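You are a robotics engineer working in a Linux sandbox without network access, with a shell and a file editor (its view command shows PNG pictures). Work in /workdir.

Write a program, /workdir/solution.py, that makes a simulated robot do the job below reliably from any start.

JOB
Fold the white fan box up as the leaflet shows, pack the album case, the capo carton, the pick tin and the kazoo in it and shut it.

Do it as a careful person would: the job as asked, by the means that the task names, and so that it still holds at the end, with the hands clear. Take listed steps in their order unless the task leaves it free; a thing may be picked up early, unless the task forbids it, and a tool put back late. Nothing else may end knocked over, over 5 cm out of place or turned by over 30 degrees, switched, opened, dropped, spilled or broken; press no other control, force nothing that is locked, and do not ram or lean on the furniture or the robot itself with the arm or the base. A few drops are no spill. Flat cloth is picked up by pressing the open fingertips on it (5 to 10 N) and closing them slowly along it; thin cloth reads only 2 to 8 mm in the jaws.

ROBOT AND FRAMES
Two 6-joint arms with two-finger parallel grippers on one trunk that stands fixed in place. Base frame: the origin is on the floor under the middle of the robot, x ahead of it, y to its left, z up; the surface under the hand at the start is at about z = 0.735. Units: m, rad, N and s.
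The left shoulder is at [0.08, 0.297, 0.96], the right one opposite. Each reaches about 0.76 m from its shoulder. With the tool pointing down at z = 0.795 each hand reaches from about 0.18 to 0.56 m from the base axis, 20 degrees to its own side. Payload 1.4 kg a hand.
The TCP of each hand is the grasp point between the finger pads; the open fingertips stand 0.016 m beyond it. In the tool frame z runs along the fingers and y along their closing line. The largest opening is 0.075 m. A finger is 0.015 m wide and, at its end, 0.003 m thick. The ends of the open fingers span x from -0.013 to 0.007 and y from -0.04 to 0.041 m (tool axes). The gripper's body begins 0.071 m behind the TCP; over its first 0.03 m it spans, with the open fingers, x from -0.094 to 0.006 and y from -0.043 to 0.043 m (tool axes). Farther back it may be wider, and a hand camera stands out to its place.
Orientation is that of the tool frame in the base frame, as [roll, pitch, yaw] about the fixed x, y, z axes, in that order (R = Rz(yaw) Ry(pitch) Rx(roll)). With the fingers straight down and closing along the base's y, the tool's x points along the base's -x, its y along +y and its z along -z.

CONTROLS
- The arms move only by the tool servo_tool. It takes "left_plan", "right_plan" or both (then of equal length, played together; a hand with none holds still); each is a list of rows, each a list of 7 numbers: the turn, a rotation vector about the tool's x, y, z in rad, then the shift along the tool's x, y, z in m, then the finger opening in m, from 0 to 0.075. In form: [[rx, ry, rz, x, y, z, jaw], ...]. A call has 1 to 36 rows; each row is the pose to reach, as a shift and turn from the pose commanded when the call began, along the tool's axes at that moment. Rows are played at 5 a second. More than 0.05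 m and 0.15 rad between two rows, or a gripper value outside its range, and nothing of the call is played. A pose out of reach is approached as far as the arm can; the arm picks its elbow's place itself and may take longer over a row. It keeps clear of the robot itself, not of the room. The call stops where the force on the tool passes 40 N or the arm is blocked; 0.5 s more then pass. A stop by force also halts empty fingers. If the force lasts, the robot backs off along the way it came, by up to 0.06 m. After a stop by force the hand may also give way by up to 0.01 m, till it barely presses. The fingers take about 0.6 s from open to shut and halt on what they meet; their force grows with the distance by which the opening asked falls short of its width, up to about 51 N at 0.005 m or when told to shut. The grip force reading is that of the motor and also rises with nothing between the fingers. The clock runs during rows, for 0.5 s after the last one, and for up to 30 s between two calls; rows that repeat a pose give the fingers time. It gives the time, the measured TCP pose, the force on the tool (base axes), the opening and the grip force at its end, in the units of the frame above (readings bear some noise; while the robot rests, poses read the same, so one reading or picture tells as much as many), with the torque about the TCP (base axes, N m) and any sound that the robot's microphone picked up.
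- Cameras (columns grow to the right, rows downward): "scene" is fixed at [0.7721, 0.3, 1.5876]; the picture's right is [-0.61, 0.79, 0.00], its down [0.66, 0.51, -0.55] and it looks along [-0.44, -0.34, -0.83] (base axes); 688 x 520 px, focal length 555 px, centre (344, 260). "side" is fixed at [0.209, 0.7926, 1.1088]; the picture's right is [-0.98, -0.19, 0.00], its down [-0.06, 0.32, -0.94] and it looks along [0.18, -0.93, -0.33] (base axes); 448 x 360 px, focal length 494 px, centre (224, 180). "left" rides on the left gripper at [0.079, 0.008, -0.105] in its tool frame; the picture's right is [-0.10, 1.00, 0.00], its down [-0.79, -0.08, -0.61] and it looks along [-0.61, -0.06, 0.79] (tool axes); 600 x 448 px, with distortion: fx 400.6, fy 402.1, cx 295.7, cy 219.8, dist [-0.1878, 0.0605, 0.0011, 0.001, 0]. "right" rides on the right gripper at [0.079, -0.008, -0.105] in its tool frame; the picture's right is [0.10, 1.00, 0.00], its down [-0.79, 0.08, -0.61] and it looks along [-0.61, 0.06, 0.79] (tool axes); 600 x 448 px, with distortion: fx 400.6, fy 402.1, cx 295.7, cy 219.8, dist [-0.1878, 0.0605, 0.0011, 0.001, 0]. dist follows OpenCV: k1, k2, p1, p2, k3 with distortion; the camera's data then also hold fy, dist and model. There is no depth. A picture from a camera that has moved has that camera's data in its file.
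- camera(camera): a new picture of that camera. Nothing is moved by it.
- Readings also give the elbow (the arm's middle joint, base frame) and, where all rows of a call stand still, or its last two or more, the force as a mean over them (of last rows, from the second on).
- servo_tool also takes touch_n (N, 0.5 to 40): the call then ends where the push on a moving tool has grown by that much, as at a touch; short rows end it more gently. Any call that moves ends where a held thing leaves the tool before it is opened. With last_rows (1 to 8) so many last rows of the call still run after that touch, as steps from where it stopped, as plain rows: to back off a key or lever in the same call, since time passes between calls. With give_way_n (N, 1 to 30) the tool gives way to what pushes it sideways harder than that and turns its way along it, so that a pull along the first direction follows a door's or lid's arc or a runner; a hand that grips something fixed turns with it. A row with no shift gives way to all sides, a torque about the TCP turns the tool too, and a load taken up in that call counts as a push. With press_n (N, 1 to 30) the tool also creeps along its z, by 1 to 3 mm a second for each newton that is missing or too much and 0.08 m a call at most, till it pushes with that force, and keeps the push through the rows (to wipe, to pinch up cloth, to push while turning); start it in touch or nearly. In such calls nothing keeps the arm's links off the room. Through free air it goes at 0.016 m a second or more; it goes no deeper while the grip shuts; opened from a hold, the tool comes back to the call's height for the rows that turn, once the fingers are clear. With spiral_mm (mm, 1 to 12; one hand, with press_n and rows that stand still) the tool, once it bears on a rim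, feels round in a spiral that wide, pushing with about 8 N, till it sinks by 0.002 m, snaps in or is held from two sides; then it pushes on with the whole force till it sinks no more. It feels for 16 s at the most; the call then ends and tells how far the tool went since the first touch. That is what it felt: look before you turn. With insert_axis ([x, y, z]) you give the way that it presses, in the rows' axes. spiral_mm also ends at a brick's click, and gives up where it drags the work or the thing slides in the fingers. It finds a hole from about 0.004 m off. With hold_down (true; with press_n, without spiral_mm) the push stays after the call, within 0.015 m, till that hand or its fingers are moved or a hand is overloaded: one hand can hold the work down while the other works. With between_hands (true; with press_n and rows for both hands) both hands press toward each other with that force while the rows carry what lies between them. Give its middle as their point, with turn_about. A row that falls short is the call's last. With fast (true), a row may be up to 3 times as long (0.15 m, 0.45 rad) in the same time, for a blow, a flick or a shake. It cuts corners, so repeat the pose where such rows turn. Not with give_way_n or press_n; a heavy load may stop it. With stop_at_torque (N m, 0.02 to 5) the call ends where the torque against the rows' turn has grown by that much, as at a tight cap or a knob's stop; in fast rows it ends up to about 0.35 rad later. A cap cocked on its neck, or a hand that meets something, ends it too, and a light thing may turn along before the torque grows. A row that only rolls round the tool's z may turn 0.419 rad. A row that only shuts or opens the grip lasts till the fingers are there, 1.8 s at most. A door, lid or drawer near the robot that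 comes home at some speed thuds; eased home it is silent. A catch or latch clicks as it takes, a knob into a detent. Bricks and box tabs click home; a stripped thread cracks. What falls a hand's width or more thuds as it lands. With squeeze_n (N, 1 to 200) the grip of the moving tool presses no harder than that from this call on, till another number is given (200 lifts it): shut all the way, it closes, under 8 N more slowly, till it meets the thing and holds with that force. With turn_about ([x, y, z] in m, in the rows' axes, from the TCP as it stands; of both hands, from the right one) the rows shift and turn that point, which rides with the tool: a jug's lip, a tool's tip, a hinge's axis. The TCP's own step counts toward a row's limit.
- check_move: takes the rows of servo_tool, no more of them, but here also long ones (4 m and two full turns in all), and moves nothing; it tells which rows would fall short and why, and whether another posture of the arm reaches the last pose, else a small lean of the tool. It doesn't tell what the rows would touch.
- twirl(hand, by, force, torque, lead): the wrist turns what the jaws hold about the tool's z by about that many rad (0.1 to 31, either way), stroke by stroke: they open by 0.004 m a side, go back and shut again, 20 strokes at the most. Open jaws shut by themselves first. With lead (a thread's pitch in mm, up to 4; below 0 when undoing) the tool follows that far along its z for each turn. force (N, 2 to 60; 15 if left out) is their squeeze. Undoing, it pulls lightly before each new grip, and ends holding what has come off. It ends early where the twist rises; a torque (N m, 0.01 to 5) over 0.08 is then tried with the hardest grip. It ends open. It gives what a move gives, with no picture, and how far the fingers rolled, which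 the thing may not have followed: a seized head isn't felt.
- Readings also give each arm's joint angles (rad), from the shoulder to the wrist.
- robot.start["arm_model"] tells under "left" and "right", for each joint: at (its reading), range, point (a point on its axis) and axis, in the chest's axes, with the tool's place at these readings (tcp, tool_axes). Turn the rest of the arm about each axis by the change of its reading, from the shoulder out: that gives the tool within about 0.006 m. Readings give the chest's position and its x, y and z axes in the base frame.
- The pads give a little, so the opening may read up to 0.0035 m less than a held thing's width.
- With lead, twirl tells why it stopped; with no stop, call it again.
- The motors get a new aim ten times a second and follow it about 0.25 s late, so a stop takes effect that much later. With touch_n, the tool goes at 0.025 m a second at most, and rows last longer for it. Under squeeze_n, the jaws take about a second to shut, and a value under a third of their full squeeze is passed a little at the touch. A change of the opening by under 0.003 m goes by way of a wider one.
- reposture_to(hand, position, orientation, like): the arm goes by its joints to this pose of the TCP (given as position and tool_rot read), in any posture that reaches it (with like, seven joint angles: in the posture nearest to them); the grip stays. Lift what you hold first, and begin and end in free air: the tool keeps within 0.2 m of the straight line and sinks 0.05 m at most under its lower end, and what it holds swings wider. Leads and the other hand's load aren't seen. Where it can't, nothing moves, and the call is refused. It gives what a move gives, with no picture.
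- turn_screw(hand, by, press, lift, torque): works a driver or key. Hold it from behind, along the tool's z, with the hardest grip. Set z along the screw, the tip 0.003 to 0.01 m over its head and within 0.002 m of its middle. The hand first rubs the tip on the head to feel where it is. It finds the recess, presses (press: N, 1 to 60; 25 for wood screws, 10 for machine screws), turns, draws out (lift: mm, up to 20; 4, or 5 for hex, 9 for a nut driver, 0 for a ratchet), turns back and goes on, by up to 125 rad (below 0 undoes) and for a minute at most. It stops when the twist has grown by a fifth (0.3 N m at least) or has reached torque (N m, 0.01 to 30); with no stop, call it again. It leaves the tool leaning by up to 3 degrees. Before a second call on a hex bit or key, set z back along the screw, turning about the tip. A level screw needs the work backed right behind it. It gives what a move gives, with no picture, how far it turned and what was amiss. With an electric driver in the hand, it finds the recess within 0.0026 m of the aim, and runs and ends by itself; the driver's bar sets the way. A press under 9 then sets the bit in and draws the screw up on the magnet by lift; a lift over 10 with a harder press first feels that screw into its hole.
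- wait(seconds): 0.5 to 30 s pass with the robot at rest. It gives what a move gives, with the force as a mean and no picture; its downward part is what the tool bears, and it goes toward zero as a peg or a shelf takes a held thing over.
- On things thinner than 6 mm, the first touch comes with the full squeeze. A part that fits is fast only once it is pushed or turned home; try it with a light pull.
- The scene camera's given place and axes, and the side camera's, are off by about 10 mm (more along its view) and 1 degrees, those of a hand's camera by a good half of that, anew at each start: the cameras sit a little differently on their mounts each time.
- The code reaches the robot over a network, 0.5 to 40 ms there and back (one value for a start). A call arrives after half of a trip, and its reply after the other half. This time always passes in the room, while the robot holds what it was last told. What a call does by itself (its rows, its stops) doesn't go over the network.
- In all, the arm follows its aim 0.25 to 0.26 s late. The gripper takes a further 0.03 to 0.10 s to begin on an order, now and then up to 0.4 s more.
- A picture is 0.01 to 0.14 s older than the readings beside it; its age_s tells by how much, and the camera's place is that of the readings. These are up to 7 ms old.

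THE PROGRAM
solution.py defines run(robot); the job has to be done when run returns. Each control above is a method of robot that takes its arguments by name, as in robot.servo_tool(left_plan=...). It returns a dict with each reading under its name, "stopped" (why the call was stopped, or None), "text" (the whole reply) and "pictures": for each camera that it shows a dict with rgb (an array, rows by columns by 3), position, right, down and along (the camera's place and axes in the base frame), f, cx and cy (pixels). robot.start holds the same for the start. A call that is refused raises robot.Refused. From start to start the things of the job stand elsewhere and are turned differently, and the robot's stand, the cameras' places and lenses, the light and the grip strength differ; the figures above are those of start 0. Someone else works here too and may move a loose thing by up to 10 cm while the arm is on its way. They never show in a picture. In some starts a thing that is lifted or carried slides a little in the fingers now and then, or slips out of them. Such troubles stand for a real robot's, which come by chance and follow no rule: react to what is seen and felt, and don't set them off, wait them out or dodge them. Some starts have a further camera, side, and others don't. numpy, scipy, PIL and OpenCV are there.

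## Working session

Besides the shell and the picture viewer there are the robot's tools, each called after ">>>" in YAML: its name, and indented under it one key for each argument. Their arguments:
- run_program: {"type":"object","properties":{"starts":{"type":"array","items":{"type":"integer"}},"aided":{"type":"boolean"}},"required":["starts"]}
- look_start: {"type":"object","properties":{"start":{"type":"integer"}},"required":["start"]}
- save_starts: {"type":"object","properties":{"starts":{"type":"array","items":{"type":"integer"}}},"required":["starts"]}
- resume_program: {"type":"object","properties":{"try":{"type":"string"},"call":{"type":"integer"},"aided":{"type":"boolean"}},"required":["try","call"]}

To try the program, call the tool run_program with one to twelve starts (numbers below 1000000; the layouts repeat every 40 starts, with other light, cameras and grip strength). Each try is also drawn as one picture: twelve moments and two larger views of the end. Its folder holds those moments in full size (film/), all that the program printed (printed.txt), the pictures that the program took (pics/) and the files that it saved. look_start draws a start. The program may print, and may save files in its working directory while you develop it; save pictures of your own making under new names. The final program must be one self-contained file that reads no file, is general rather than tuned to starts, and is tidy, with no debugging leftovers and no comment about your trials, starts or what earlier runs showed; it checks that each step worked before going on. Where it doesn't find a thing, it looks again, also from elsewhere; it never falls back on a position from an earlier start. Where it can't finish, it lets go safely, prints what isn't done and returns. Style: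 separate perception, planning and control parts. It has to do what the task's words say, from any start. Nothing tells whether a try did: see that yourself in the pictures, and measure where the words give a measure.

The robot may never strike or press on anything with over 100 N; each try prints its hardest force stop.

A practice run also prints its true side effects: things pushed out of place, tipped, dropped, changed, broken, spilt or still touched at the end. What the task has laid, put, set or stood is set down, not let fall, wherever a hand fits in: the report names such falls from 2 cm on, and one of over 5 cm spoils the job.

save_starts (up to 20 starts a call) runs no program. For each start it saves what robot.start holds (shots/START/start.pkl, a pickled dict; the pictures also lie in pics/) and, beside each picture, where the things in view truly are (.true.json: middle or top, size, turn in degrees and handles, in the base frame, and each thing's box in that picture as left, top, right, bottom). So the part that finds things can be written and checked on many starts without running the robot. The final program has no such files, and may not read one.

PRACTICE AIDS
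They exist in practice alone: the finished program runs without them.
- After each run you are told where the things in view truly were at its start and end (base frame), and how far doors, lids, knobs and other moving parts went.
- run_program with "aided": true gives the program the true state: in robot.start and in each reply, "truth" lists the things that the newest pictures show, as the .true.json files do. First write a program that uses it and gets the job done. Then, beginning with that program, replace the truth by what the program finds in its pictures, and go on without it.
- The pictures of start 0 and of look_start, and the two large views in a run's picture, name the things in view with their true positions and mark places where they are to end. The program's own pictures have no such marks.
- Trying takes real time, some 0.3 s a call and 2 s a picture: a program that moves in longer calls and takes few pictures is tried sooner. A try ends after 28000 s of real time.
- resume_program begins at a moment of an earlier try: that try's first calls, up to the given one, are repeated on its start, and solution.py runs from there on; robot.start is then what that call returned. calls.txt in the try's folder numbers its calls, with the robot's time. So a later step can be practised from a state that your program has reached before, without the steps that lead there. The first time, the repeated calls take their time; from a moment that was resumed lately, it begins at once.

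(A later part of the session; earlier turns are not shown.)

```bash
cd /workdir; cat src/l_worker.py src/k_control.py
```

```text
from j_planner import *
from k_control import *
# ======================================================================================================================
# Skills: looking, getting into position and moving the box
# ======================================================================================================================

# Yaw, leans along u and v, the v looked at and the height of the views that tell how each arm truly stands.
SURVEY = {"right": ((0, 0, 0, 0, 170), (55, 0, 0, 40, 120), (90, 20, 0, -40, 100), (-50, 0, 0, -220, 130), (15, 10, 25, 0, 110)),
          "left": ((-45, 0, 0, 110, 170), (-95, 0, -10, 60, 130), (-10, 10, -30, 90, 100))}
WHOLE_TABLE = (np.array([420.0, -170.0, 0.0]), (250, 290, 80))
NEARBY = (130, 130, 32)


class Worker:
    """Joins perception, planning and control."""

    def __init__(self, robot):
        self.tracker = Tracker()
        self.rig = Rig(robot, self.tracker)
        self.planner = Planner(self.tracker)
        self.fixed_cameras = [camera for camera in ("scene", "side") if camera in robot.start["pictures"]]
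        self.doubts = ()      # other states of the folds that the last move may have left
        self.looked = set()   # cameras that have looked since the last move
        self.busy = ()        # the parts that the hands are playing
        self.failed = []      # parts that didn't do what they should

    def do(self, *paths, squeeze=None):
        """Plays pairs of a part and its ways, in the box frame, together."""
        self.looked = set()
        self.rig.move({part.hand: ways for part, ways in paths}, self.tracker.box, squeeze)

    def foresee(self, folds, *doubts, shift=4.0):
        """Tells the tracker what the coming move should do to the folds, and what it may do instead."""
        self.tracker.unsettle(shift, shift / 3)
        self.tracker.expect(folds)
        self.doubts = doubts

    def await_grip(self, part, force):
        """Gives slow jaws time to come up to a force, and tells whether they did."""
        for _ in range(3):
            if self.rig.grip_force(part.hand) < force:
                self.do((part, [Way(rows=3)]))
        return self.rig.grip_force(part.hand) >= force

    # ---- Travel

    def routes(self, goals, order):
        """The least gap and the paths when the hands go to their goals one after the other."""
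        postures, gaps, paths = {hand: self.rig.aimed(hand) for hand in HANDS}, [0.0], []
        for hand in order:
            goal = goals[hand]
            arrived = Posture(hand, joints_for(hand, goal.tool))
            distance, angle = separation(postures[hand].tool, goal.tool)
            if distance > 12 or angle > 4 or abs(goal.jaw - self.rig.arms[hand].jaw) > 1:
                opening = max(goal.jaw, self.rig.arms[hand].jaw)
                gap, tools = self.planner.route(postures[hand], goal.tool, postures[OTHER[hand]], opening)
                paths.append({hand: [Way(tool, [], goal.jaw, rows=1) for tool in tools] + [Way(rows=1)]})
                gaps += [gap, arm_distance(arrived, postures[OTHER[hand]]) - 15]
                postures[hand] = arrived
        return min(gaps), paths

    def go_to(self, hovers):
        """Brings hands to ways given in the base frame, and parks the others."""
        parked = {hand: Way(PARKED[hand], jaw=self.rig.arms[hand].jaw) for hand in HANDS}
        orders = (HANDS, HANDS[::-1]) if "left" not in hovers else (HANDS[::-1], HANDS)
        gap, paths = max((self.routes({**parked, **hovers}, order) for order in orders), key=lambda route: route[0])
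        if gap < -10 and hovers:
            self.go_to({})
            gap, paths = max((self.routes({**parked, **hovers}, order) for order in orders), key=lambda route: route[0])
        for path in paths:
            self.looked = set()
            self.rig.move(path, squeeze=FULL_SQUEEZE)
            self.rig.check_arrival(*path)

    def hover(self, parts):
        self.busy = parts
        self.go_to({part.hand: replace(part.hover(), tool=self.tracker.box @ part.hover().tool) for part in parts})

    def extra_cost(self, part):
        """Prefers parts that haven't failed and that begin near where the hand is."""
        joints = joints_for(part.hand, self.tracker.box @ part.hover().tool)
        return 10 * self.failed.count(part) + 1.5 * np.abs(joints - self.rig.aimed(part.hand).joints).max()

    def choose(self, task):
        return self.planner.choose(task, self.tracker.box[None], self.extra_cost)

    def get_ready(self, task):
        """Brings the best parts for a task over the box, and looks from there."""
        for _ in range(3):
            planned = self.tracker.box
            worth, parts = self.choose(task)
            if worth < 0:
                break
            self.hover(parts)
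            if self.look(*(part.hand for part in parts)):
                distance, angle = separation(planned, self.tracker.box)
                if distance < 15 and angle < 5:
                    return parts
        raise Interrupted("the box doesn't lie where the hands can work on it")

    def back_off(self):
        """Unloads the hands, lets go of what they pinch and lifts them off the box."""
        for hand in HANDS:
            tool, width = self.rig.measured(hand), self.rig.width(hand)
            if tool[2, 3] < TABLE_Z + 190:
                opening = min(WIDEST, width + 25)
                lifted = shifted(tool, 40 * Z - 40 * tool[:3, 2])
                try:
                    self.rig.move({hand: [Way(tool, [], rows=5), Way(jaw=opening, rows=4), Way(lifted, stride=15)]},
                                  squeeze=FULL_SQUEEZE)
                except Interrupted:
                    continue
        self.looked = set()
        self.tracker.unsettle(8, 3, 4)

    # ---- Looking

    def sees_box(self, *cameras):
        found = self.tracker.correct([self.rig.view(camera) for camera in cameras], self.doubts)
        if found:
            self.doubts = ()
            self.looked |= set(cameras)
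        return found

    def look(self, *cameras):
        """Looks at the box. Tells whether it was in sight, so that the hands didn't have to leave and search."""
        cameras = [camera for camera in cameras if camera not in self.looked]
        if not cameras or self.sees_box(*cameras):
            return True
        self.tracker.unsettle(8, 3, 3)
        if self.sees_box("scene", *(camera for camera in cameras if camera != "scene")):
            return True
        self.back_off()
        self.find_box((self.tracker.belief["box"].copy(), NEARBY), WHOLE_TABLE)
        return False

    def search_views(self):
        """Pictures of the table from one place after another."""
        if self.planner.room:
            self.go_to({})
        yield from (self.rig.view(camera) for camera in self.fixed_cameras)
        for hand, y in (("right", -180), ("left", 100), ("right", -360)):
            self.rig.reposture(hand, pose(DOWN, (290, y, 1020)))
            view = self.rig.view(hand)
            self.rig.reposture(hand, PARKED[hand])
            yield view

    def find_box(self, *areas):
        for view in self.search_views():
            self.tracker.note_posture(view)
            if any(self.tracker.search(view, *area, self.doubts) for area in areas):
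                self.doubts = ()
                return view
        raise Unfinished("the box can't be found")

    def map_room(self, views):
        board, _ = max((search_board(self.tracker.belief, view) for view in views), key=lambda found: found[1])
        self.planner.room = Room(self.tracker.belief, views, board)

    def survey(self):
        """Finds the flat blank, uses it as a gauge for the arms and cameras, and maps the table."""
        for hand in HANDS:
            self.rig.reposture(hand, PARKED[hand])
        for _ in range(3):
            self.tracker.belief = first_belief()
            self.map_room([self.find_box(WHOLE_TABLE)])
            seen = {hand: sum(self.survey_view(hand, style) for style in styles) for hand, styles in SURVEY.items()}
            self.go_to({"left": Way(pose(DOWN, (300, 190, 1000)), jaw=WIDEST)})
            overview = self.rig.view("left")
            self.go_to({})
            views = [self.rig.view(camera) for camera in self.fixed_cameras]
            if min(seen.values()) >= 2 and self.tracker.correct(views[:1]):
                self.tracker.correct(views[1:] + [overview])
                self.map_room([views[0], overview])
                return
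        raise Unfinished("the blank can't be measured")

    def survey_view(self, hand, style):
        worth, parts = self.choose(looking_task(hand, *style, {}))
        if worth < 0:
            return False
        self.hover(parts)
        view = self.rig.view(hand)
        self.tracker.fit_fingers(view)
        return self.tracker.correct([view])

    # ---- Sliding the box

    def pinch(self, pincher):
        """Takes a standing panel between the fingers."""
        self.do((pincher, pincher.take()), squeeze=FULL_SQUEEZE)
        self.tracker.unsettle(3, 1)
        self.tracker.belief.loosen(pincher.name, 3)
        if not self.await_grip(pincher, 15) or not 0.8 < self.rig.width(pincher.hand) < 5:
            raise Interrupted(f"the {pincher.name} isn't between the fingers")

    def grip_on_box(self, part):
        return inverse(self.rig.measured(part.hand)) @ self.tracker.box

    def follow(self, part, grip):
        """Moves the believed box along with the hand that holds it."""
        self.tracker.belief["box"][:] = place_of(self.rig.measured(part.hand) @ grip)

    def carry(self, goal):
        """Slides the box toward a place."""
        part, places = self.planner.plan_carry(goal, self.tracker.folds, self.extra_cost)
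        if part is None:
            raise Unfinished("no hand can slide the box")
        self.hover([part])
        if not self.look(part.hand) or length(self.tracker.belief["box"] - places[0]) > 15:
            return
        if isinstance(part, Pincher):
            self.pinch(part)
        else:
            self.do((part, part.press()))
        grip, start = self.grip_on_box(part), self.tracker.belief["box"].copy()
        places[:, 2] += start[2] - places[0, 2]
        tool = inverse(self.tracker.box) @ self.rig.aimed(part.hand).tool
        pushes = None if isinstance(part, Pincher) else [(part.force * (0.45 * unit((goal - start) * [1, 1, 0]) - Z), TIP_Z * Z)]
        slide = [Way(on_table(place) @ tool, pushes, stride=18) for place in np.linspace(start, places[-1], 5)[1:]]
        try:
            self.rig.move({part.hand: slide + [Way(rows=2)]}, holding=pushes is None)
        finally:
            self.follow(part, grip)
            slip = 3 if isinstance(part, Pincher) else 5 + 0.15 * length(places[-1] - start)
            self.tracker.unsettle(slip, slip / 2.5)
        self.do((part, part.let_go()))
        self.look(part.hand)

    def make_room(self, stage, tasks):
        """Slides the box until the hands can do the tasks that are left of a stage."""
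        names = list(self.planner.stages)
        later = [self.planner.stages[name] for name in names[names.index(stage) + 1:][:5]]
        for attempt in range(5):
            worth = self.planner.rate(tasks, self.tracker.belief["box"])
            if worth > 9 - 2 * attempt:
                return
            best, goal = self.planner.best_place(tasks, later, self.tracker.folds)
            if worth > max(best - 3, 1):
                return
            self.carry(goal)
from g_tracker import *
from h_ways import *
# ======================================================================================================================
# Control
# ======================================================================================================================

ROWS_A_CALL = 36
FULL_SQUEEZE = 200
FREE_STEP, LOADED_STEP = 0.13, 0.06


class Interrupted(Exception):
    """A move ended before its last row."""


@dataclass
class Command:
    tool: np.ndarray
    jaw: float
    joint_step: float          # the most that a joint may turn in a row on the way there


@dataclass
class ArmState:
    command: np.ndarray        # the pose last sent to the arm
    joints: np.ndarray         # the readings that it is meant to give
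    jaw: float
    heading: np.ndarray = field(default_factory=lambda: np.zeros(6))   # for each joint, the way it last went
    wrench: np.ndarray = field(default_factory=lambda: np.zeros(6))
    in_step: bool = True       # whether the command is known


class Rig:
    """Moves the soft arms to true poses: it allows for their errors, their friction and the loads that they bear."""

    def __init__(self, robot, tracker):
        self.robot, self.tracker = robot, tracker
        self.readings = robot.start
        self.heard = ""
        self.arms = {hand: self.resting(hand, in_step=False) for hand in HANDS}

    def resting(self, hand, in_step=True):
        tool = tool_reading(self.readings, hand)
        return ArmState(tool, joints_for(hand, tool), min(self.width(hand), WIDEST), in_step=in_step)

    def width(self, hand):
        return 1000 * self.readings[hand + "_width"]

    def grip_force(self, hand):
        return self.readings[hand + "_grip_force"]

    def aimed(self, hand):
        return true_posture(self.tracker.belief, hand, self.arms[hand].joints)

    def measured(self, hand):
        """The true pose of the tool, by the readings and the load."""
        posture = true_posture(self.tracker.belief, hand, joints_for(hand, tool_reading(self.readings, hand)))
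        return Posture(hand, posture.joints - JOINT_FLEX * posture.torques(self.arms[hand].wrench)).tool

    def check_arrival(self, hand):
        """Makes sure that a hand in free air stands where it was sent."""
        distance, angle = separation(tool_reading(self.readings, hand), self.arms[hand].command)
        if distance > 22 or angle > 5:
            self.arms[hand] = self.resting(hand, in_step=False)
            raise Interrupted(f"the {hand} hand is off its way")

    def view(self, camera):
        return View(camera, self.robot.camera(camera=camera)["pictures"][camera], self.readings)

    def take(self, reply):
        self.readings = reply
        self.heard += "".join(line for line in reply["text"].splitlines() if "heard" in line)

    def wait(self, seconds):
        self.take(self.robot.wait(seconds=seconds))

    def reposture(self, hand, tool):
        """Goes by the joints to a pose of the readings. This unloads the arm and makes its command known."""
        self.take(self.robot.reposture_to(hand=hand, position=(tool[:3, 3] / 1000).tolist(),
                                          orientation=Rotation.from_matrix(tool[:3, :3]).as_euler("xyz").tolist()))
        self.arms[hand] = ArmState(tool, joints_for(hand, tool), self.arms[hand].jaw)

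    def commands(self, hand, frame, ways):
        """The command for each row of a path in a frame."""
        if not self.arms[hand].in_step:
            self.reposture(hand, tool_reading(self.readings, hand))
        arm, back = self.arms[hand], inverse(frame)
        rows = path_rows(ways, back @ self.aimed(hand).tool, turned_wrench(back, arm.wrench), arm.jaw)
        commands = []
        for tool, wrench, jaw in rows:
            posture = Posture(hand, joints_for(hand, frame @ tool))
            joints = readings_for(self.tracker.belief, posture)
            arm.heading = np.clip(arm.heading + (joints - arm.joints) / np.radians(0.15), -1, 1)
            arm.joints, arm.wrench, arm.jaw = joints, turned_wrench(frame, wrench), jaw
            lead = posture.friction_band() * arm.heading + posture.torques(arm.wrench) * JOINT_GIVE
            commands.append(Command(Posture(hand, joints + lead).tool, jaw, LOADED_STEP if length(wrench[:3]) > 7 else FREE_STEP))
        return commands

    def rows_through(self, goals):
        """Rows, each with a command for each hand, that go through the goals in steps that the arms can follow."""
        last, rows = {hand: self.arms[hand].command for hand in goals[0]}, []
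        for goal in goals:
            count = 1
            for hand, command in goal.items():
                distance, angle = separation(last[hand], command.tool)
                turned = np.abs(joints_for(hand, command.tool) - joints_for(hand, last[hand])) * [1, 1, 1, 0.7, 0.7, 0.5]
                count = max(count, int(np.ceil(max(distance / 48, angle / 8.3, turned.max() / command.joint_step))))
            rows += [{hand: replace(command, tool=between(last[hand], command.tool, share)) for hand, command in goal.items()}
                     for share in np.arange(1, count + 1) / count]
            last = {hand: command.tool for hand, command in goal.items()}
        return rows

    def move(self, paths, frame=np.eye(4), squeeze=None, holding=False):
        """Plays paths, given by hand in a frame, together. Unless holding, it goes on where card leaves the fingers."""
        commands = {hand: self.commands(hand, frame, ways) for hand, ways in paths.items()}
        rows = self.rows_through([{hand: steps[min(number, len(steps) - 1)] for hand, steps in commands.items()}
                                  for number in range(max(map(len, commands.values())))])
        while rows:
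            stopped = self.play(rows[:ROWS_A_CALL], squeeze)
            if "out of reach" in self.readings["text"]:
                self.arms.update({hand: self.resting(hand, in_step=False) for hand in (HANDS if stopped else paths)})
                raise Interrupted("a pose was out of reach")
            if not stopped:
                rows = rows[ROWS_A_CALL:]
            elif "left the tool" in stopped and not holding:
                rows = self.taken_up_again(rows, stopped)
            else:
                self.arms = {hand: self.resting(hand) for hand in HANDS}
                raise Interrupted(stopped)

    def taken_up_again(self, rows, stopped):
        """The rows that a stop has left, for both hands, as it has unloaded both."""
        number = re.search(r"row (\d+)", stopped)
        still = {hand: Command(arm.command, arm.jaw, LOADED_STEP) for hand, arm in self.arms.items()}
        for hand, arm in self.arms.items():
            arm.command = tool_reading(self.readings, hand)
        first = min(int(number.group(1)) if number else ROWS_A_CALL, len(rows)) - 1
        return self.rows_through([{**still, **row} for row in rows[first:]])

    def play(self, rows, squeeze):
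        """Sends rows to the robot, and tells why it stopped, if it did."""
        options = {} if squeeze is None else {"squeeze_n": squeeze}
        for hand in rows[0]:
            steps = [(inverse(self.arms[hand].command) @ row[hand].tool, row[hand].jaw) for row in rows]
            options[hand + "_plan"] = [[*rotation_vector(step[:3, :3]).tolist(), *(step[:3, 3] / 1000).tolist(),
                                        float(np.clip(jaw, 0, WIDEST)) / 1000] for step, jaw in steps]
            self.arms[hand].command = rows[-1][hand].tool
        self.take(self.robot.servo_tool(**options))
        return self.readings["stopped"]
```

```bash
cd /workdir; cat src/i_styles.py
```

```text
from h_ways import *
# ======================================================================================================================
# Planning: the parts that a hand can play. Their paths are in the box frame.
# ======================================================================================================================

WALLS_UP = {"far wall": 77, "near wall": 77}


class Part:
    """One hand's share in a step, done in one style. The lower its cost, the better the style."""
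    hand = ""
    cost = 0.0
    works = ()       # the panels that it moves
    footing = ()     # points that need the table under them

    def hover(self):
        """Where the hand waits and looks before it begins."""
        raise NotImplementedError

    def preview(self):
        """The ways that stand for its whole path."""
        raise NotImplementedError


class Looker(Part):
    """Points the hand's camera at a spot, from a height of the fingertips."""

    def __init__(self, hand, spot, axes, height, cost=0.0):
        self.hand, self.cost = hand, cost
        sight, camera = axes @ [-0.61, 0, 0.79], axes @ [79, 0, -121]
        self.tool = placed(axes, TIP_Z * Z, np.array([*spot, 0]) + sight * (height + camera[2]) / sight[2] - camera)

    def hover(self):
        return Way(self.tool, [], WIDEST)

    def preview(self):
        return [self.hover()]


class StancePart(Part):
    def __init__(self, stance, cost=0.0):
        self.stance, self.hand, self.cost = stance, stance.hand, cost
        self.way, self.tip, self.push = stance.way, stance.tip, stance.push


PANEL_REACH = {"far wall": 53.5, "near wall": 53.5, "far wing": 44.9, "near wing": 44.9, "flap": 44.2}


class Folder(StancePart):
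    """Folds a panel with one hand: the inner finger presses beside the crease, the outer one works on the panel."""

    def __init__(self, name, stance, cost=0.0):
        super().__init__(stance, cost)
        self.name, self.works, self.reach = name, (name,), PANEL_REACH[name]
        self.opening = min(WIDEST, self.reach + 21.5)
        self.footing = [apply(stance.frame, (-12, 0, 0))]

    def moved(self, shift):
        """The same for a crease that was felt to lie farther out."""
        return type(self)(self.name, replace(self.stance, frame=self.stance.frame @ pose(position=shift * X)))

    def inner(self, opening):
        return self.tip(-opening / 2)

    def outer(self, opening):
        return self.tip(opening / 2)

    def hover(self):
        return self.way(-11, 75, 0, self.inner(self.opening), jaw=self.opening, pushes=[])

    def take_raised_edge(self, angle, press, pull):
        wide, opening = self.inner(self.opening), self.reach * cos(angle) + 5
        return [self.way(-11, 8, -1, wide, stride=22), self.way(-11, 2, -1, wide, (0, -press)),
                self.way(-5, 2, -1, self.inner(opening), (-pull, -press), jaw=20, rows=7)]


class Lifter(Folder):
    """Lifts a panel a little by the friction of its edge on the outer finger."""
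    PRESS, PULL, SQUEEZE = 19, 7, 12

    def touch_edge(self):
        outer = self.outer(self.opening)
        return [self.way(self.reach + 8, 8, -6, outer, stride=22), self.way(self.reach + 8, 0, -6, outer, (0, -1.5), rows=2),
                self.way(self.reach - 3, 0, -6, outer, (-2.5, -1.5), rows=3)]

    def nudge_edge(self, by):
        return [self.way(self.reach - 3 - by, 0, -6, self.outer(self.opening), rows=2)]

    def take_flat_edge(self, x):
        """Shifts the weight from the outer finger, which stands at x, to the inner one while the jaws close."""
        ways = [self.way(x, 0, -4.5, self.outer(self.opening), (-3, -self.PRESS))]
        for number in range(8):
            share, jaw = (number + 1) / 8, self.opening - 3.5 * (number // 2 + 1)
            width = max(jaw, self.opening - 9)
            pushes = [self.push(-3 - (self.PULL - 3) * share, -self.PRESS * (1 - share), self.outer(width)),
                      self.push(0, -self.PRESS * share, self.inner(width))]
            ways.append(self.way(x, 0, 4 * share - 4.5, self.outer(width), pushes=pushes, jaw=jaw, rows=1))
        return ways

    def swing(self, angle, inner_x, squeeze, loads, gains):
        """Tilts the hand about the inner fingertip, so that the outer pad carries the edge up by the gains.

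        loads are the press and the pull on the box at the beginning and at the end.
        """
        height, ways = self.reach * sin(angle), []
        for gain, (press, pull) in zip(gains, np.linspace(*loads, len(gains) + 1)[1:]):
            now = angle + gain
            edge = polar(self.reach, now) - [inner_x, 0]
            width = np.sqrt(edge @ edge - height ** 2)
            tilt = angle_of(*edge) - angle_of(width, height)
            normal = squeeze + (pull * cos(tilt) + press * sin(tilt)) / 2
            friction = (230 / self.reach * min(1, gain / 8) - normal * sin(now - tilt)) / cos(now - tilt)
            on_edge = polar(-normal, tilt) + polar(friction, tilt + 90)
            pushes = [self.push(*(-on_edge - [pull, press]), self.inner(width)),
                      self.push(*on_edge, self.outer(width) - height * Z)]
            ways.append(self.way(inner_x, 2, tilt - 1, self.inner(width), pushes=pushes, jaw=20, rows=1))
        return ways

    def first_swing(self, width):
        return self.swing(0, self.reach - width, self.SQUEEZE, ((self.PRESS, self.PULL), (16, 3)), range(3, 34, 3))

    @staticmethod
    def loads(angle):
        """Squeeze, press and pull for a panel that is up by this angle already."""
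        return [np.interp(angle, (5, 20), values) for values in ((11, 8), (17, 12), (5, 1))]

    def further_swing(self, angle):
        squeeze, press, pull = self.loads(angle)
        return self.swing(angle, -4, squeeze, ((press, pull), (12, 1)), range(4, 45, 4))

    def let_go(self):
        return [self.way(-10, 6, 22, self.inner(self.opening), jaw=self.opening, pushes=[], rows=4), self.hover()]

    def preview(self):
        return [self.hover(), self.take_flat_edge(self.reach)[0], self.first_swing(self.reach + 13)[-1],
                self.further_swing(12)[-1]]


class Bender(Folder):
    """Stands a raised panel up, pinches it at its crease and bends it over."""

    def stand_up(self, angle):
        return [self.way(-2, 2, 15, self.inner(self.reach * cos(angle) + 2), (0, -11), rows=4)]

    def pinch(self):
        return [self.way(-2, 3, 18, self.tip(), (0, -7), jaw=0, rows=8)]

    def pinched(self, tilt, **options):
        return self.way(*(polar(6, 90 + tilt) + [0, 1.2]), tilt, self.tip(), **options)

    def bend(self):
        pushes = [self.push(4, 0, self.tip()), self.push(-4, -4, self.tip() - 40 * Z)]
        return [self.pinched(30, force=(0, -4)), self.pinched(47 if "wall" in self.name else 30, pushes=pushes, rows=4)]

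    def let_go(self):
        return [self.pinched(-5, force=(0, -1)), Way(jaw=30, rows=3), self.way(10, 80, -5, self.tip(), pushes=[])]

    def preview(self):
        return [self.hover(), self.take_raised_edge(35, 11, 1)[-1], replace(self.bend()[-1], jaw=3), self.let_go()[0]]


class Overfolder(Folder):
    """Presses a standing panel almost flat on its neighbour, so that it springs back to upright."""
    PRESS, RADIUS = 20, 27

    def __init__(self, name, stance, cost=0.0):
        super().__init__(name, stance, cost)
        self.stand = -self.reach

    def hover(self):
        return self.way(self.stand, 70, 0, self.inner(WIDEST), jaw=WIDEST, pushes=[])

    def close_in(self):
        return [self.way(self.stand, 10, 0, self.inner(WIDEST), stride=20),
                self.way(self.stand, 2, 0, self.inner(WIDEST), (0, -self.PRESS)),
                self.way(self.stand, 2, 2, self.inner(2 - self.stand), (0, -self.PRESS), jaw=25, rows=7)]

    def fold_over(self, inner_x):
        ways = []
        for angle in (90, 105, 120, 135, 148, 158):
            span = polar(self.RADIUS, angle) + [1.5 * sin(angle) - inner_x, 0]
            width, on_panel = length(span), polar(230 / self.RADIUS * min(1, (angle - 60) / 50), angle + 90)
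            pushes = [self.push(*(-on_panel - [0, self.PRESS]), self.inner(width)), self.push(*on_panel, self.outer(width))]
            ways.append(self.way(inner_x, 2, angle_of(*span), self.inner(width), pushes=pushes, jaw=width,
                                 rows=6 if angle == 90 else 3, gliding=True))
        return ways

    def let_go(self):
        wide = self.inner(WIDEST)
        return [self.way(self.stand, 4, 25, wide, jaw=WIDEST, pushes=[], rows=6, gliding=True),
                self.way(self.stand, 6, 5, wide), self.hover()]

    def preview(self):
        return [self.hover(), self.close_in()[1], *self.fold_over(self.stand)[1::2]]


def lowest_tip(axes):
    """The point of the shut fingertips that comes down first."""
    points = grid((-8, 6), (-4, 4), [TIP_Z])
    weights = np.exp(-points @ axes[2] + TIP_Z * axes[2, 2])
    return weights @ points / weights.sum()


class Presser(Part):
    """Holds the box down with the shut fingertips."""

    def __init__(self, hand, spot, axes, force, cost=0.0):
        self.hand, self.spot, self.axes, self.force, self.cost = hand, spot, axes, force, cost
        self.footing = [np.array([*spot, 0])]

    def at(self, height, force=0.0, **options):
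        tip = lowest_tip(self.axes)
        return Way(placed(self.axes, tip, (*self.spot, height)), [(-force * Z, tip)], **options)

    def hover(self):
        return self.at(95, jaw=SHUT)

    def press(self):
        return [self.at(10, stride=22), self.at(2, self.force)]

    def let_go(self):
        return [self.at(2), self.hover()]

    def preview(self):
        return [self.hover(), self.press()[-1]]


SHUT_BLADE = np.vstack([finger_points(SHUT, sign, np.arange(TIP_Z, -56, -3)) for sign in (-1, 1)]) - TIP_Z * Z


class Sweeper(Part):
    """Sweeps an ear round its crease with the shut fingertips."""
    RADIUS = 46
    # The ear's angle, how far its wall gives way and the height of the fingertips.
    SWEEP = ((20, 9, 20), (45, 10, 28), (70, 8, 35), (95, 1, 35), (115, -5, 33), (135, -5, 30), (140, -5, 30))

    def __init__(self, hand, name, axes):
        self.hand, self.name, self.axes = hand, name, axes
        self.works = (PANELS[name].parent,)
        self.side, self.end = PANELS[self.works[0]].outward[0], PANELS[name].outward[1]
        overhangs = [self.overhang(angle, WALLS_UP[self.works[0]] + 3, 21) / 30 for angle in (10, 45, 80)]
        self.cost = np.maximum(overhangs, 0.2) @ [12, 8, 2] - 4.4

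    def directions(self, angle, wall):
        """Up the ear's crease, from it along the ear, and the way that the ear moves."""
        inward = np.array([-self.side * sin(wall), 0, cos(wall)])
        return (np.array([self.side * cos(wall), 0, sin(wall)]), cos(angle) * self.end * Y + sin(angle) * inward,
                cos(angle) * inward - sin(angle) * self.end * Y)

    def overhang(self, angle, wall, height):
        """How far the fingers stand out toward the ear, below its top edge."""
        up, _, onward = self.directions(angle, wall)
        blade = SHUT_BLADE @ self.axes.T
        return (blade[blade @ up < 51.5 - height] @ onward).max()

    def at(self, angle, wall, height, **options):
        up, along, onward = self.directions(angle, wall)
        point = np.array([self.side * SIDE_CREASE, self.end * EAR_CREASE, CARD / 2]) + height * up + self.RADIUS * along
        return Way(placed(self.axes, TIP_Z * Z, point - (self.overhang(angle, wall, height) + CARD / 2) * onward), **options)

    def hover(self):
        return raised(self.at(-15, WALLS_UP[self.works[0]], 18), 70, jaw=SHUT, pushes=[])

    def get_behind(self, angle, wall):
        behind = self.at(angle - 17, wall, 18, stride=20)
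        return [raised(behind, 55), behind]

    def sweep(self, angle, wall):
        return [self.at(ear, min(wall + give, 91), height, stride=15) for ear, give, height in self.SWEEP if ear > angle]

    def let_go(self, wall):
        clear = self.at(78, wall - 1, 35)
        return [self.at(115, wall - 5, 33), clear, raised(clear, 55)]

    def on_wall(self, wall, gap=0.0, **options):
        """Outside the ear's wall, near its top edge."""
        up, inward, _ = self.directions(90, wall)
        blade = SHUT_BLADE @ self.axes.T
        point = np.array([self.side * SIDE_CREASE, self.end * 50, CARD / 2]) + 38 * up
        return Way(placed(self.axes, TIP_Z * Z, point - ((blade[blade @ up < 15] @ inward).max() + CARD / 2 + gap) * inward), **options)

    def right_wall(self, wall):
        """Pushes the wall, which the sweep has bent outward, upright once more."""
        outside = self.on_wall(wall - 6, 10, stride=20)
        return [raised(outside, 50), Way(rows=2), outside, self.on_wall(92, pushes=[(-2 * self.side * X, TIP_Z * Z)], stride=8),
                Way(rows=6), replace(outside, pushes=[]), raised(outside, 50)]

    def preview(self):
        wall = WALLS_UP[self.works[0]]
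        return [self.hover(), self.at(-17, wall, 18), *self.sweep(0, wall)[1::2], self.on_wall(wall - 6, 10)]


class Pincher(StancePart):
    """Pinches a standing wall or wing, to hold the box or to slide it."""

    def __init__(self, name, angle, stance, cost=0.0):
        super().__init__(stance, cost)
        self.name, self.angle, self.works = name, angle, (name,)

    def for_folds(self, folds):
        return type(self)(self.name, folds[self.name], self.stance)

    def at(self, radius, angle, force=None, **options):
        return self.way(*(polar(radius, angle) + [0, CARD / 2]), angle - 90, self.tip(), force, **options)

    def hover(self):
        return self.at(90, self.angle, jaw=45, pushes=[])

    def take(self):
        return [self.at(17, self.angle, stride=22), self.at(17, self.angle + 2, jaw=0, rows=6)]

    def let_go(self):
        return [Way(pushes=[], rows=2), self.at(17, self.angle, jaw=38, rows=3), self.hover()]

    def preview(self):
        return [self.hover(), self.take()[-1]]


class WallHolder(Pincher):
    """Holds the near wall while the other hand works on the front."""

    @staticmethod
    def roll(tool):
        """Rolls the box about its far side, which lifts the front edge off the table."""
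        return [Way(hinged(SIDE_CREASE * X, Y, 16) @ tool)]

    def press(self, tool, turn_by, rows):
        """Presses the wall down on the table and turns it inward."""
        return [Way(hinged(PANELS[self.name].pivot, Y, turn_by) @ tool, [(-10 * Z, self.tip())], rows=rows)]

    def preview(self):
        tool = self.take()[-1].tool
        return [self.hover(), replace(self.roll(tool)[0], jaw=3), *self.press(tool, 12, 1)]


FRONT_REACH = 110.5


class FrontWorker(StancePart):
    """Pushes the front wall, with the inner wall that hangs on it, round its crease."""
    TILT = -35

    def behind_edge(self, v, z, force=None, **options):
        return self.way(v, z, self.TILT, self.tip(-8) - 18 * Z, force, **options)

    def at_angle(self, angle, rows=2):
        force = polar(-np.interp(angle, (20, 55), (4, 0)), angle) + polar(2.1, angle + 90)
        return self.behind_edge(*(polar(FRONT_REACH, angle) + [END_CREASE, 0]), force, rows=rows)

    def inner_finger(self, v, z, tilt, opening, force, rows):
        return self.way(v, z, tilt, self.tip(-opening / 2), force, jaw=opening, rows=rows, gliding=True)


class Scooper(FrontWorker):
    """Gets under the lifted front edge and raises the front wall."""
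    works = ("front wall",)

    def hover(self):
        return self.behind_edge(212, 95, jaw=SHUT, pushes=[])

    def reach_under(self):
        return [self.behind_edge(212, 25, stride=20), self.behind_edge(190, 25, (-2, 0), stride=12)]

    def raise_wall(self):
        return [self.at_angle(angle) for angle in (25, 33, 42, 52, 62)] + [
            self.inner_finger(106, 85, -32, SHUT, (-2.3, 0.6), 3), self.inner_finger(84, 84, -32, SHUT, (-3, 0), 4)]

    def let_go(self):
        return [self.inner_finger(106, 85, -32, SHUT, (-1, 0), 3), self.behind_edge(160, 90, (0, 0), rows=4),
                self.behind_edge(190, 100)]

    def preview(self):
        return [self.hover(), self.reach_under()[0], self.at_angle(42), self.raise_wall()[-1]]


class Creaser(FrontWorker):
    """Bends the crease of the wall top well over, with the jaws as a fork. Only then will the tabs drop into their slots."""
    works = ("front wall",)
    FORK, HINGE = 26, 134.5

    def astride(self, angle, radius, **options):
        return self.way(*(polar(radius, angle) + [END_CREASE, 1.5]), angle - 90, self.tip(), **options)

    def hover(self, angle=45):
        return self.astride(angle, FRONT_REACH + 30, jaw=45, pushes=[])

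    def press_flat(self, angle):
        ways = [self.hover(angle), Way(rows=2), self.astride(angle, 44, stride=18), Way(jaw=self.FORK, rows=3)]
        for share in (0.75, 0.5, 0.25, 0):
            point = polar(44, share * angle) + polar(1.5, share * angle + 90) + [END_CREASE, 1]
            ways.append(self.inner_finger(*point, share * (angle - 90), self.FORK, (0, 9 * share - 9), 4))
        return ways + [self.inner_finger(self.HINGE - 4, 2, 12, 16, (0, -9), 4)]

    def pinched(self, tilt, **options):
        return self.way(*(polar(6, 90 + tilt) + [self.HINGE, 1.2]), tilt, self.tip(), **options)

    def pinch(self):
        return [self.way(self.HINGE - 1, 3, 15, self.tip(), (0, -7), jaw=0, rows=8)]

    def bend(self):
        return [self.pinched(24, pushes=[self.push(4, 0, self.tip()), self.push(-4, -6, self.tip() - 40 * Z)], rows=4)]

    def let_go(self):
        return [self.pinched(-15, force=(0, -3)), Way(jaw=45, rows=3), self.way(self.HINGE + 12, 110, -15, self.tip(), pushes=[])]

    def preview(self):
        return [self.hover(), *self.press_flat(45)[2::3], replace(self.bend()[0], jaw=3), self.let_go()[-1]]


class Seater(FrontWorker):
    """Pinches the inner wall, which hangs in the box, to the front wall."""
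    works = ("front wall",)
    MIDDLE = END_CREASE - 3.5

    def hover(self):
        return self.way(self.MIDDLE - 8, 100, 0, self.tip(), jaw=50, pushes=[])

    def straddle(self):
        return [self.way(self.MIDDLE - 8, 14, 0, self.tip(), stride=18), Way(rows=2)]

    def seat(self):
        """Nudges the inner wall on, a little farther each time, so that the tabs come to rest over their slots."""
        ways = [self.way(self.MIDDLE, 13, 0, self.tip(), (0, -2), jaw=15, rows=5, gliding=True)]
        for opening in (11.3, 10.5, 9.7, 9):
            ways += [Way(jaw=opening, rows=7), Way(jaw=opening + 3.2, rows=4)]
        return ways

    def let_go(self):
        return [Way(jaw=30, pushes=[], rows=3), self.way(self.MIDDLE, 90, 0, self.tip())]

    def preview(self):
        return [self.hover(), self.seat()[0]]


class Roller(Seater):
    """Rolls the inner wall over the ears and down into the box."""

    def on_inner_wall(self, front, top, inner, gap=0.0, rows=3):
        heading, push = front + top + inner, 0 if gap else np.interp(front, (10, 90), (1, 4))
        point = polar(53, front) + polar(7, front + top) + polar(12, heading) + polar(1.5 + gap, heading - 90)
        return self.inner_finger(*(point + [END_CREASE + 3, 1.5]), -40, np.interp(front, (15, 60), (20, 50)),
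                                 polar(push, heading + 55), rows)

    def hover(self):
        return raised(self.on_inner_wall(15, 60, 3, 30), 70, jaw=20, pushes=[])

    def get_behind(self, front, top, inner):
        return [self.on_inner_wall(front, top, inner, 22, 5), Way(rows=2)]

    def raise_wall(self, start, end, inner):
        return [self.on_inner_wall(front, 64, inner + 3) for front in np.linspace(start, end, 5)[1:]]

    def outer_finger(self, z, tilt, opening, force, rows=4):
        """With the outer finger against the front wall, the opening tells where the inner one presses."""
        return self.way(END_CREASE + 2.5, z, tilt, self.tip(opening / 2), force, jaw=opening, rows=rows, gliding=True)

    def ease(self):
        return [self.outer_finger(34, -40, 57, (-5, -3), 6), Way(rows=3)]

    def press_in(self, force):
        return [self.outer_finger(33, -24, 51, (-5, 1 - force)), Way(rows=1), self.outer_finger(30, -6, 45, (-4, -force), 5), Way(rows=3)]

    def descend(self):
        return [self.outer_finger(23, 0, 41, (-3, -7)), self.outer_finger(16, 0, 34, (-3, -4)), self.outer_finger(14, 0, 24, (-2, -2))]

    def preview(self):
        return [self.hover(), self.get_behind(12, 60, 3)[0], *self.raise_wall(12, 90, 3)[1::2], self.press_in(10)[2], self.descend()[-1], self.let_go()[-1]]


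class TopPresser(StancePart):
    """Presses on the top of the front wall with the shut fingertips."""
    works = ("front wall",)

    def __init__(self, stance, tilt, cost=0.0):
        super().__init__(stance, cost)
        self.tilt = tilt

    def at(self, v, z, force=None, **options):
        return self.way(v, z, self.tilt, self.tip(np.clip(-self.tilt, -4, 4)), force, **options)

    def hover(self):
        return self.at(77, 110, jaw=SHUT, pushes=[])

    def press(self, force):
        return [self.at(77, 66, stride=15), Way(rows=2), self.at(77, 56, (0, -8), rows=4), self.at(77, 56, (0, -force), rows=9)]

    def let_go(self):
        return [Way(pushes=[], rows=5), self.hover()]

    def preview(self):
        return [self.hover(), self.press(22)[-1]]


class Tilter(StancePart):
    """Pushes the tray up about the back crease, which folds the back wall while the lid stays on the table."""
    works = ("base",)
    TILT = -45

    def at(self, angle, gap=0.0, push=6.0, **options):
        lever = polar(164.5 + gap, angle) + polar(30, angle + 90)
        heading = angle_of(*lever)
        force = polar(-push, heading) + polar(1.45 * min(1, angle / 10) * (push > 0), heading + 90)
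        return self.way(*(lever + [-END_CREASE, 1.5]), self.TILT, self.tip(-4), force, **options)

    def hover(self):
        return raised(self.at(0, 22, 0), 65, jaw=SHUT, pushes=[])

    def touch(self):
        return [self.at(0, 22, 0, stride=20), Way(rows=6), self.at(0, 3, 0, rows=2), self.at(0, rows=4)]

    def tilt(self):
        return [self.at(angle, rows=2) for angle in (5, 10, 16, 23, 30, 38, 46, 54, 62, 70, 78, 86)]

    def let_go(self):
        return [self.at(angle, push=3, rows=2) for angle in (78, 70, 62, 54, 47)] + [self.at(47, 5, 0, rows=2), self.at(47, 45, 0)]

    def preview(self):
        return [self.hover(), self.at(0, 22, 0), self.at(40), self.at(86), self.let_go()[-1]]


class Leveller(StancePart):
    """Pushes the tilted tray down by the top of its front wall."""
    works = ("base",)

    def at(self, angle, height, **options):
        return self.way(*(polar(160, angle) + polar(height, angle + 90) + [-END_CREASE, 1.5]), -25, self.tip(), **options)

    def hover(self, angle=34):
        return self.at(angle, 90, jaw=SHUT, pushes=[])

    def push_down(self, angle):
        return [self.hover(angle), Way(rows=2), self.at(angle, 55, stride=10),
                *(self.at(a, 55, rows=2) for a in np.linspace(angle, 0, 8)[1:]), self.at(0, 115)]

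    def preview(self):
        return [self.hover(), self.at(20, 55), self.at(0, 55)]


class LidPusher(StancePart):
    """Pushes the lid from behind, up and over the tray."""
    works = ("back wall",)
    RADIUS = 70

    def behind(self, wall, gap=0.0, **options):
        """Behind the lid's outer edge, for a back wall at this angle."""
        return self.way(-END_CREASE - 206 * cos(wall) + 14 - gap, 206 * sin(wall) - 25, 45, self.tip(4), **options)

    def on_lid(self, lid, radius, wall=90, tilt=45, force=None, **options):
        along, onward = polar(1, 180 - wall - lid), polar(1, 90 - wall - lid)
        point = polar(53.7, 180 - wall) + [-END_CREASE, 1.5] + radius * along - 1.5 * onward
        if np.ndim(force) == 0:
            force = (force or 220 / radius) * (onward - min(0.6, cos(lid) / sin(max(lid, 1))) * along)
        return self.way(*point, tilt, self.tip(4), force, **options)

    def hover(self, wall=34):
        return raised(self.behind(wall, 45), 50, jaw=SHUT, pushes=[])

    def raise_lid(self, wall):
        return ([self.behind(angle, stride=15) for angle in np.arange(wall, 62, 7)]
                + [self.on_lid(0, 120, angle, force=1, stride=15) for angle in (70, 80, 90)]
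                + [self.on_lid(*stage, stride=12) for stage in ((5, 112), (12, 102), (20, 92), (27, 84), (35, 76))]
                + [self.lower(45)])

    def lower(self, lid, force=None):
        return self.on_lid(lid, self.RADIUS, tilt=40, force=force, rows=4)

    def press_shut(self):
        return [self.on_lid(90, self.RADIUS, tilt=35, force=14, rows=8)]

    def preview(self):
        return [self.hover(), self.behind(34, 35), self.on_lid(0, 120), self.lower(45), self.lower(55, (5, -5)),
                self.lower(79, (5.5, -12)), self.press_shut()[0]]


class Tucker(TopPresser):
    """Holds the tray down while the lid comes up, then tucks the flap in behind the front wall."""
    works = ("front wall", "back wall")

    def hold(self):
        return [self.at(79, 64, stride=15), self.at(79, 56, (0, -12))]

    def brace(self):
        return [self.at(79, 56, (-3, -12), rows=10)]

    def before_flap(self, v, z, force=None, **options):
        return self.way(v, z, -16, self.tip(-4), force, **options)

    def stand_back(self):
        return [Way(pushes=[], rows=3), self.at(95, 70), self.before_flap(108, 88)]

    def withdraw(self):
        return [self.before_flap(80, 68, (0, 0), rows=4), self.before_flap(125, 90), self.before_flap(190, 130)]

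    def preview(self):
        return [self.hover(), self.hold()[-1], self.brace()[0], self.brace()[0], self.before_flap(67, 88, (-6, -1)),
                self.before_flap(66, 66, (-6, 0)), self.withdraw()[-1]]
```

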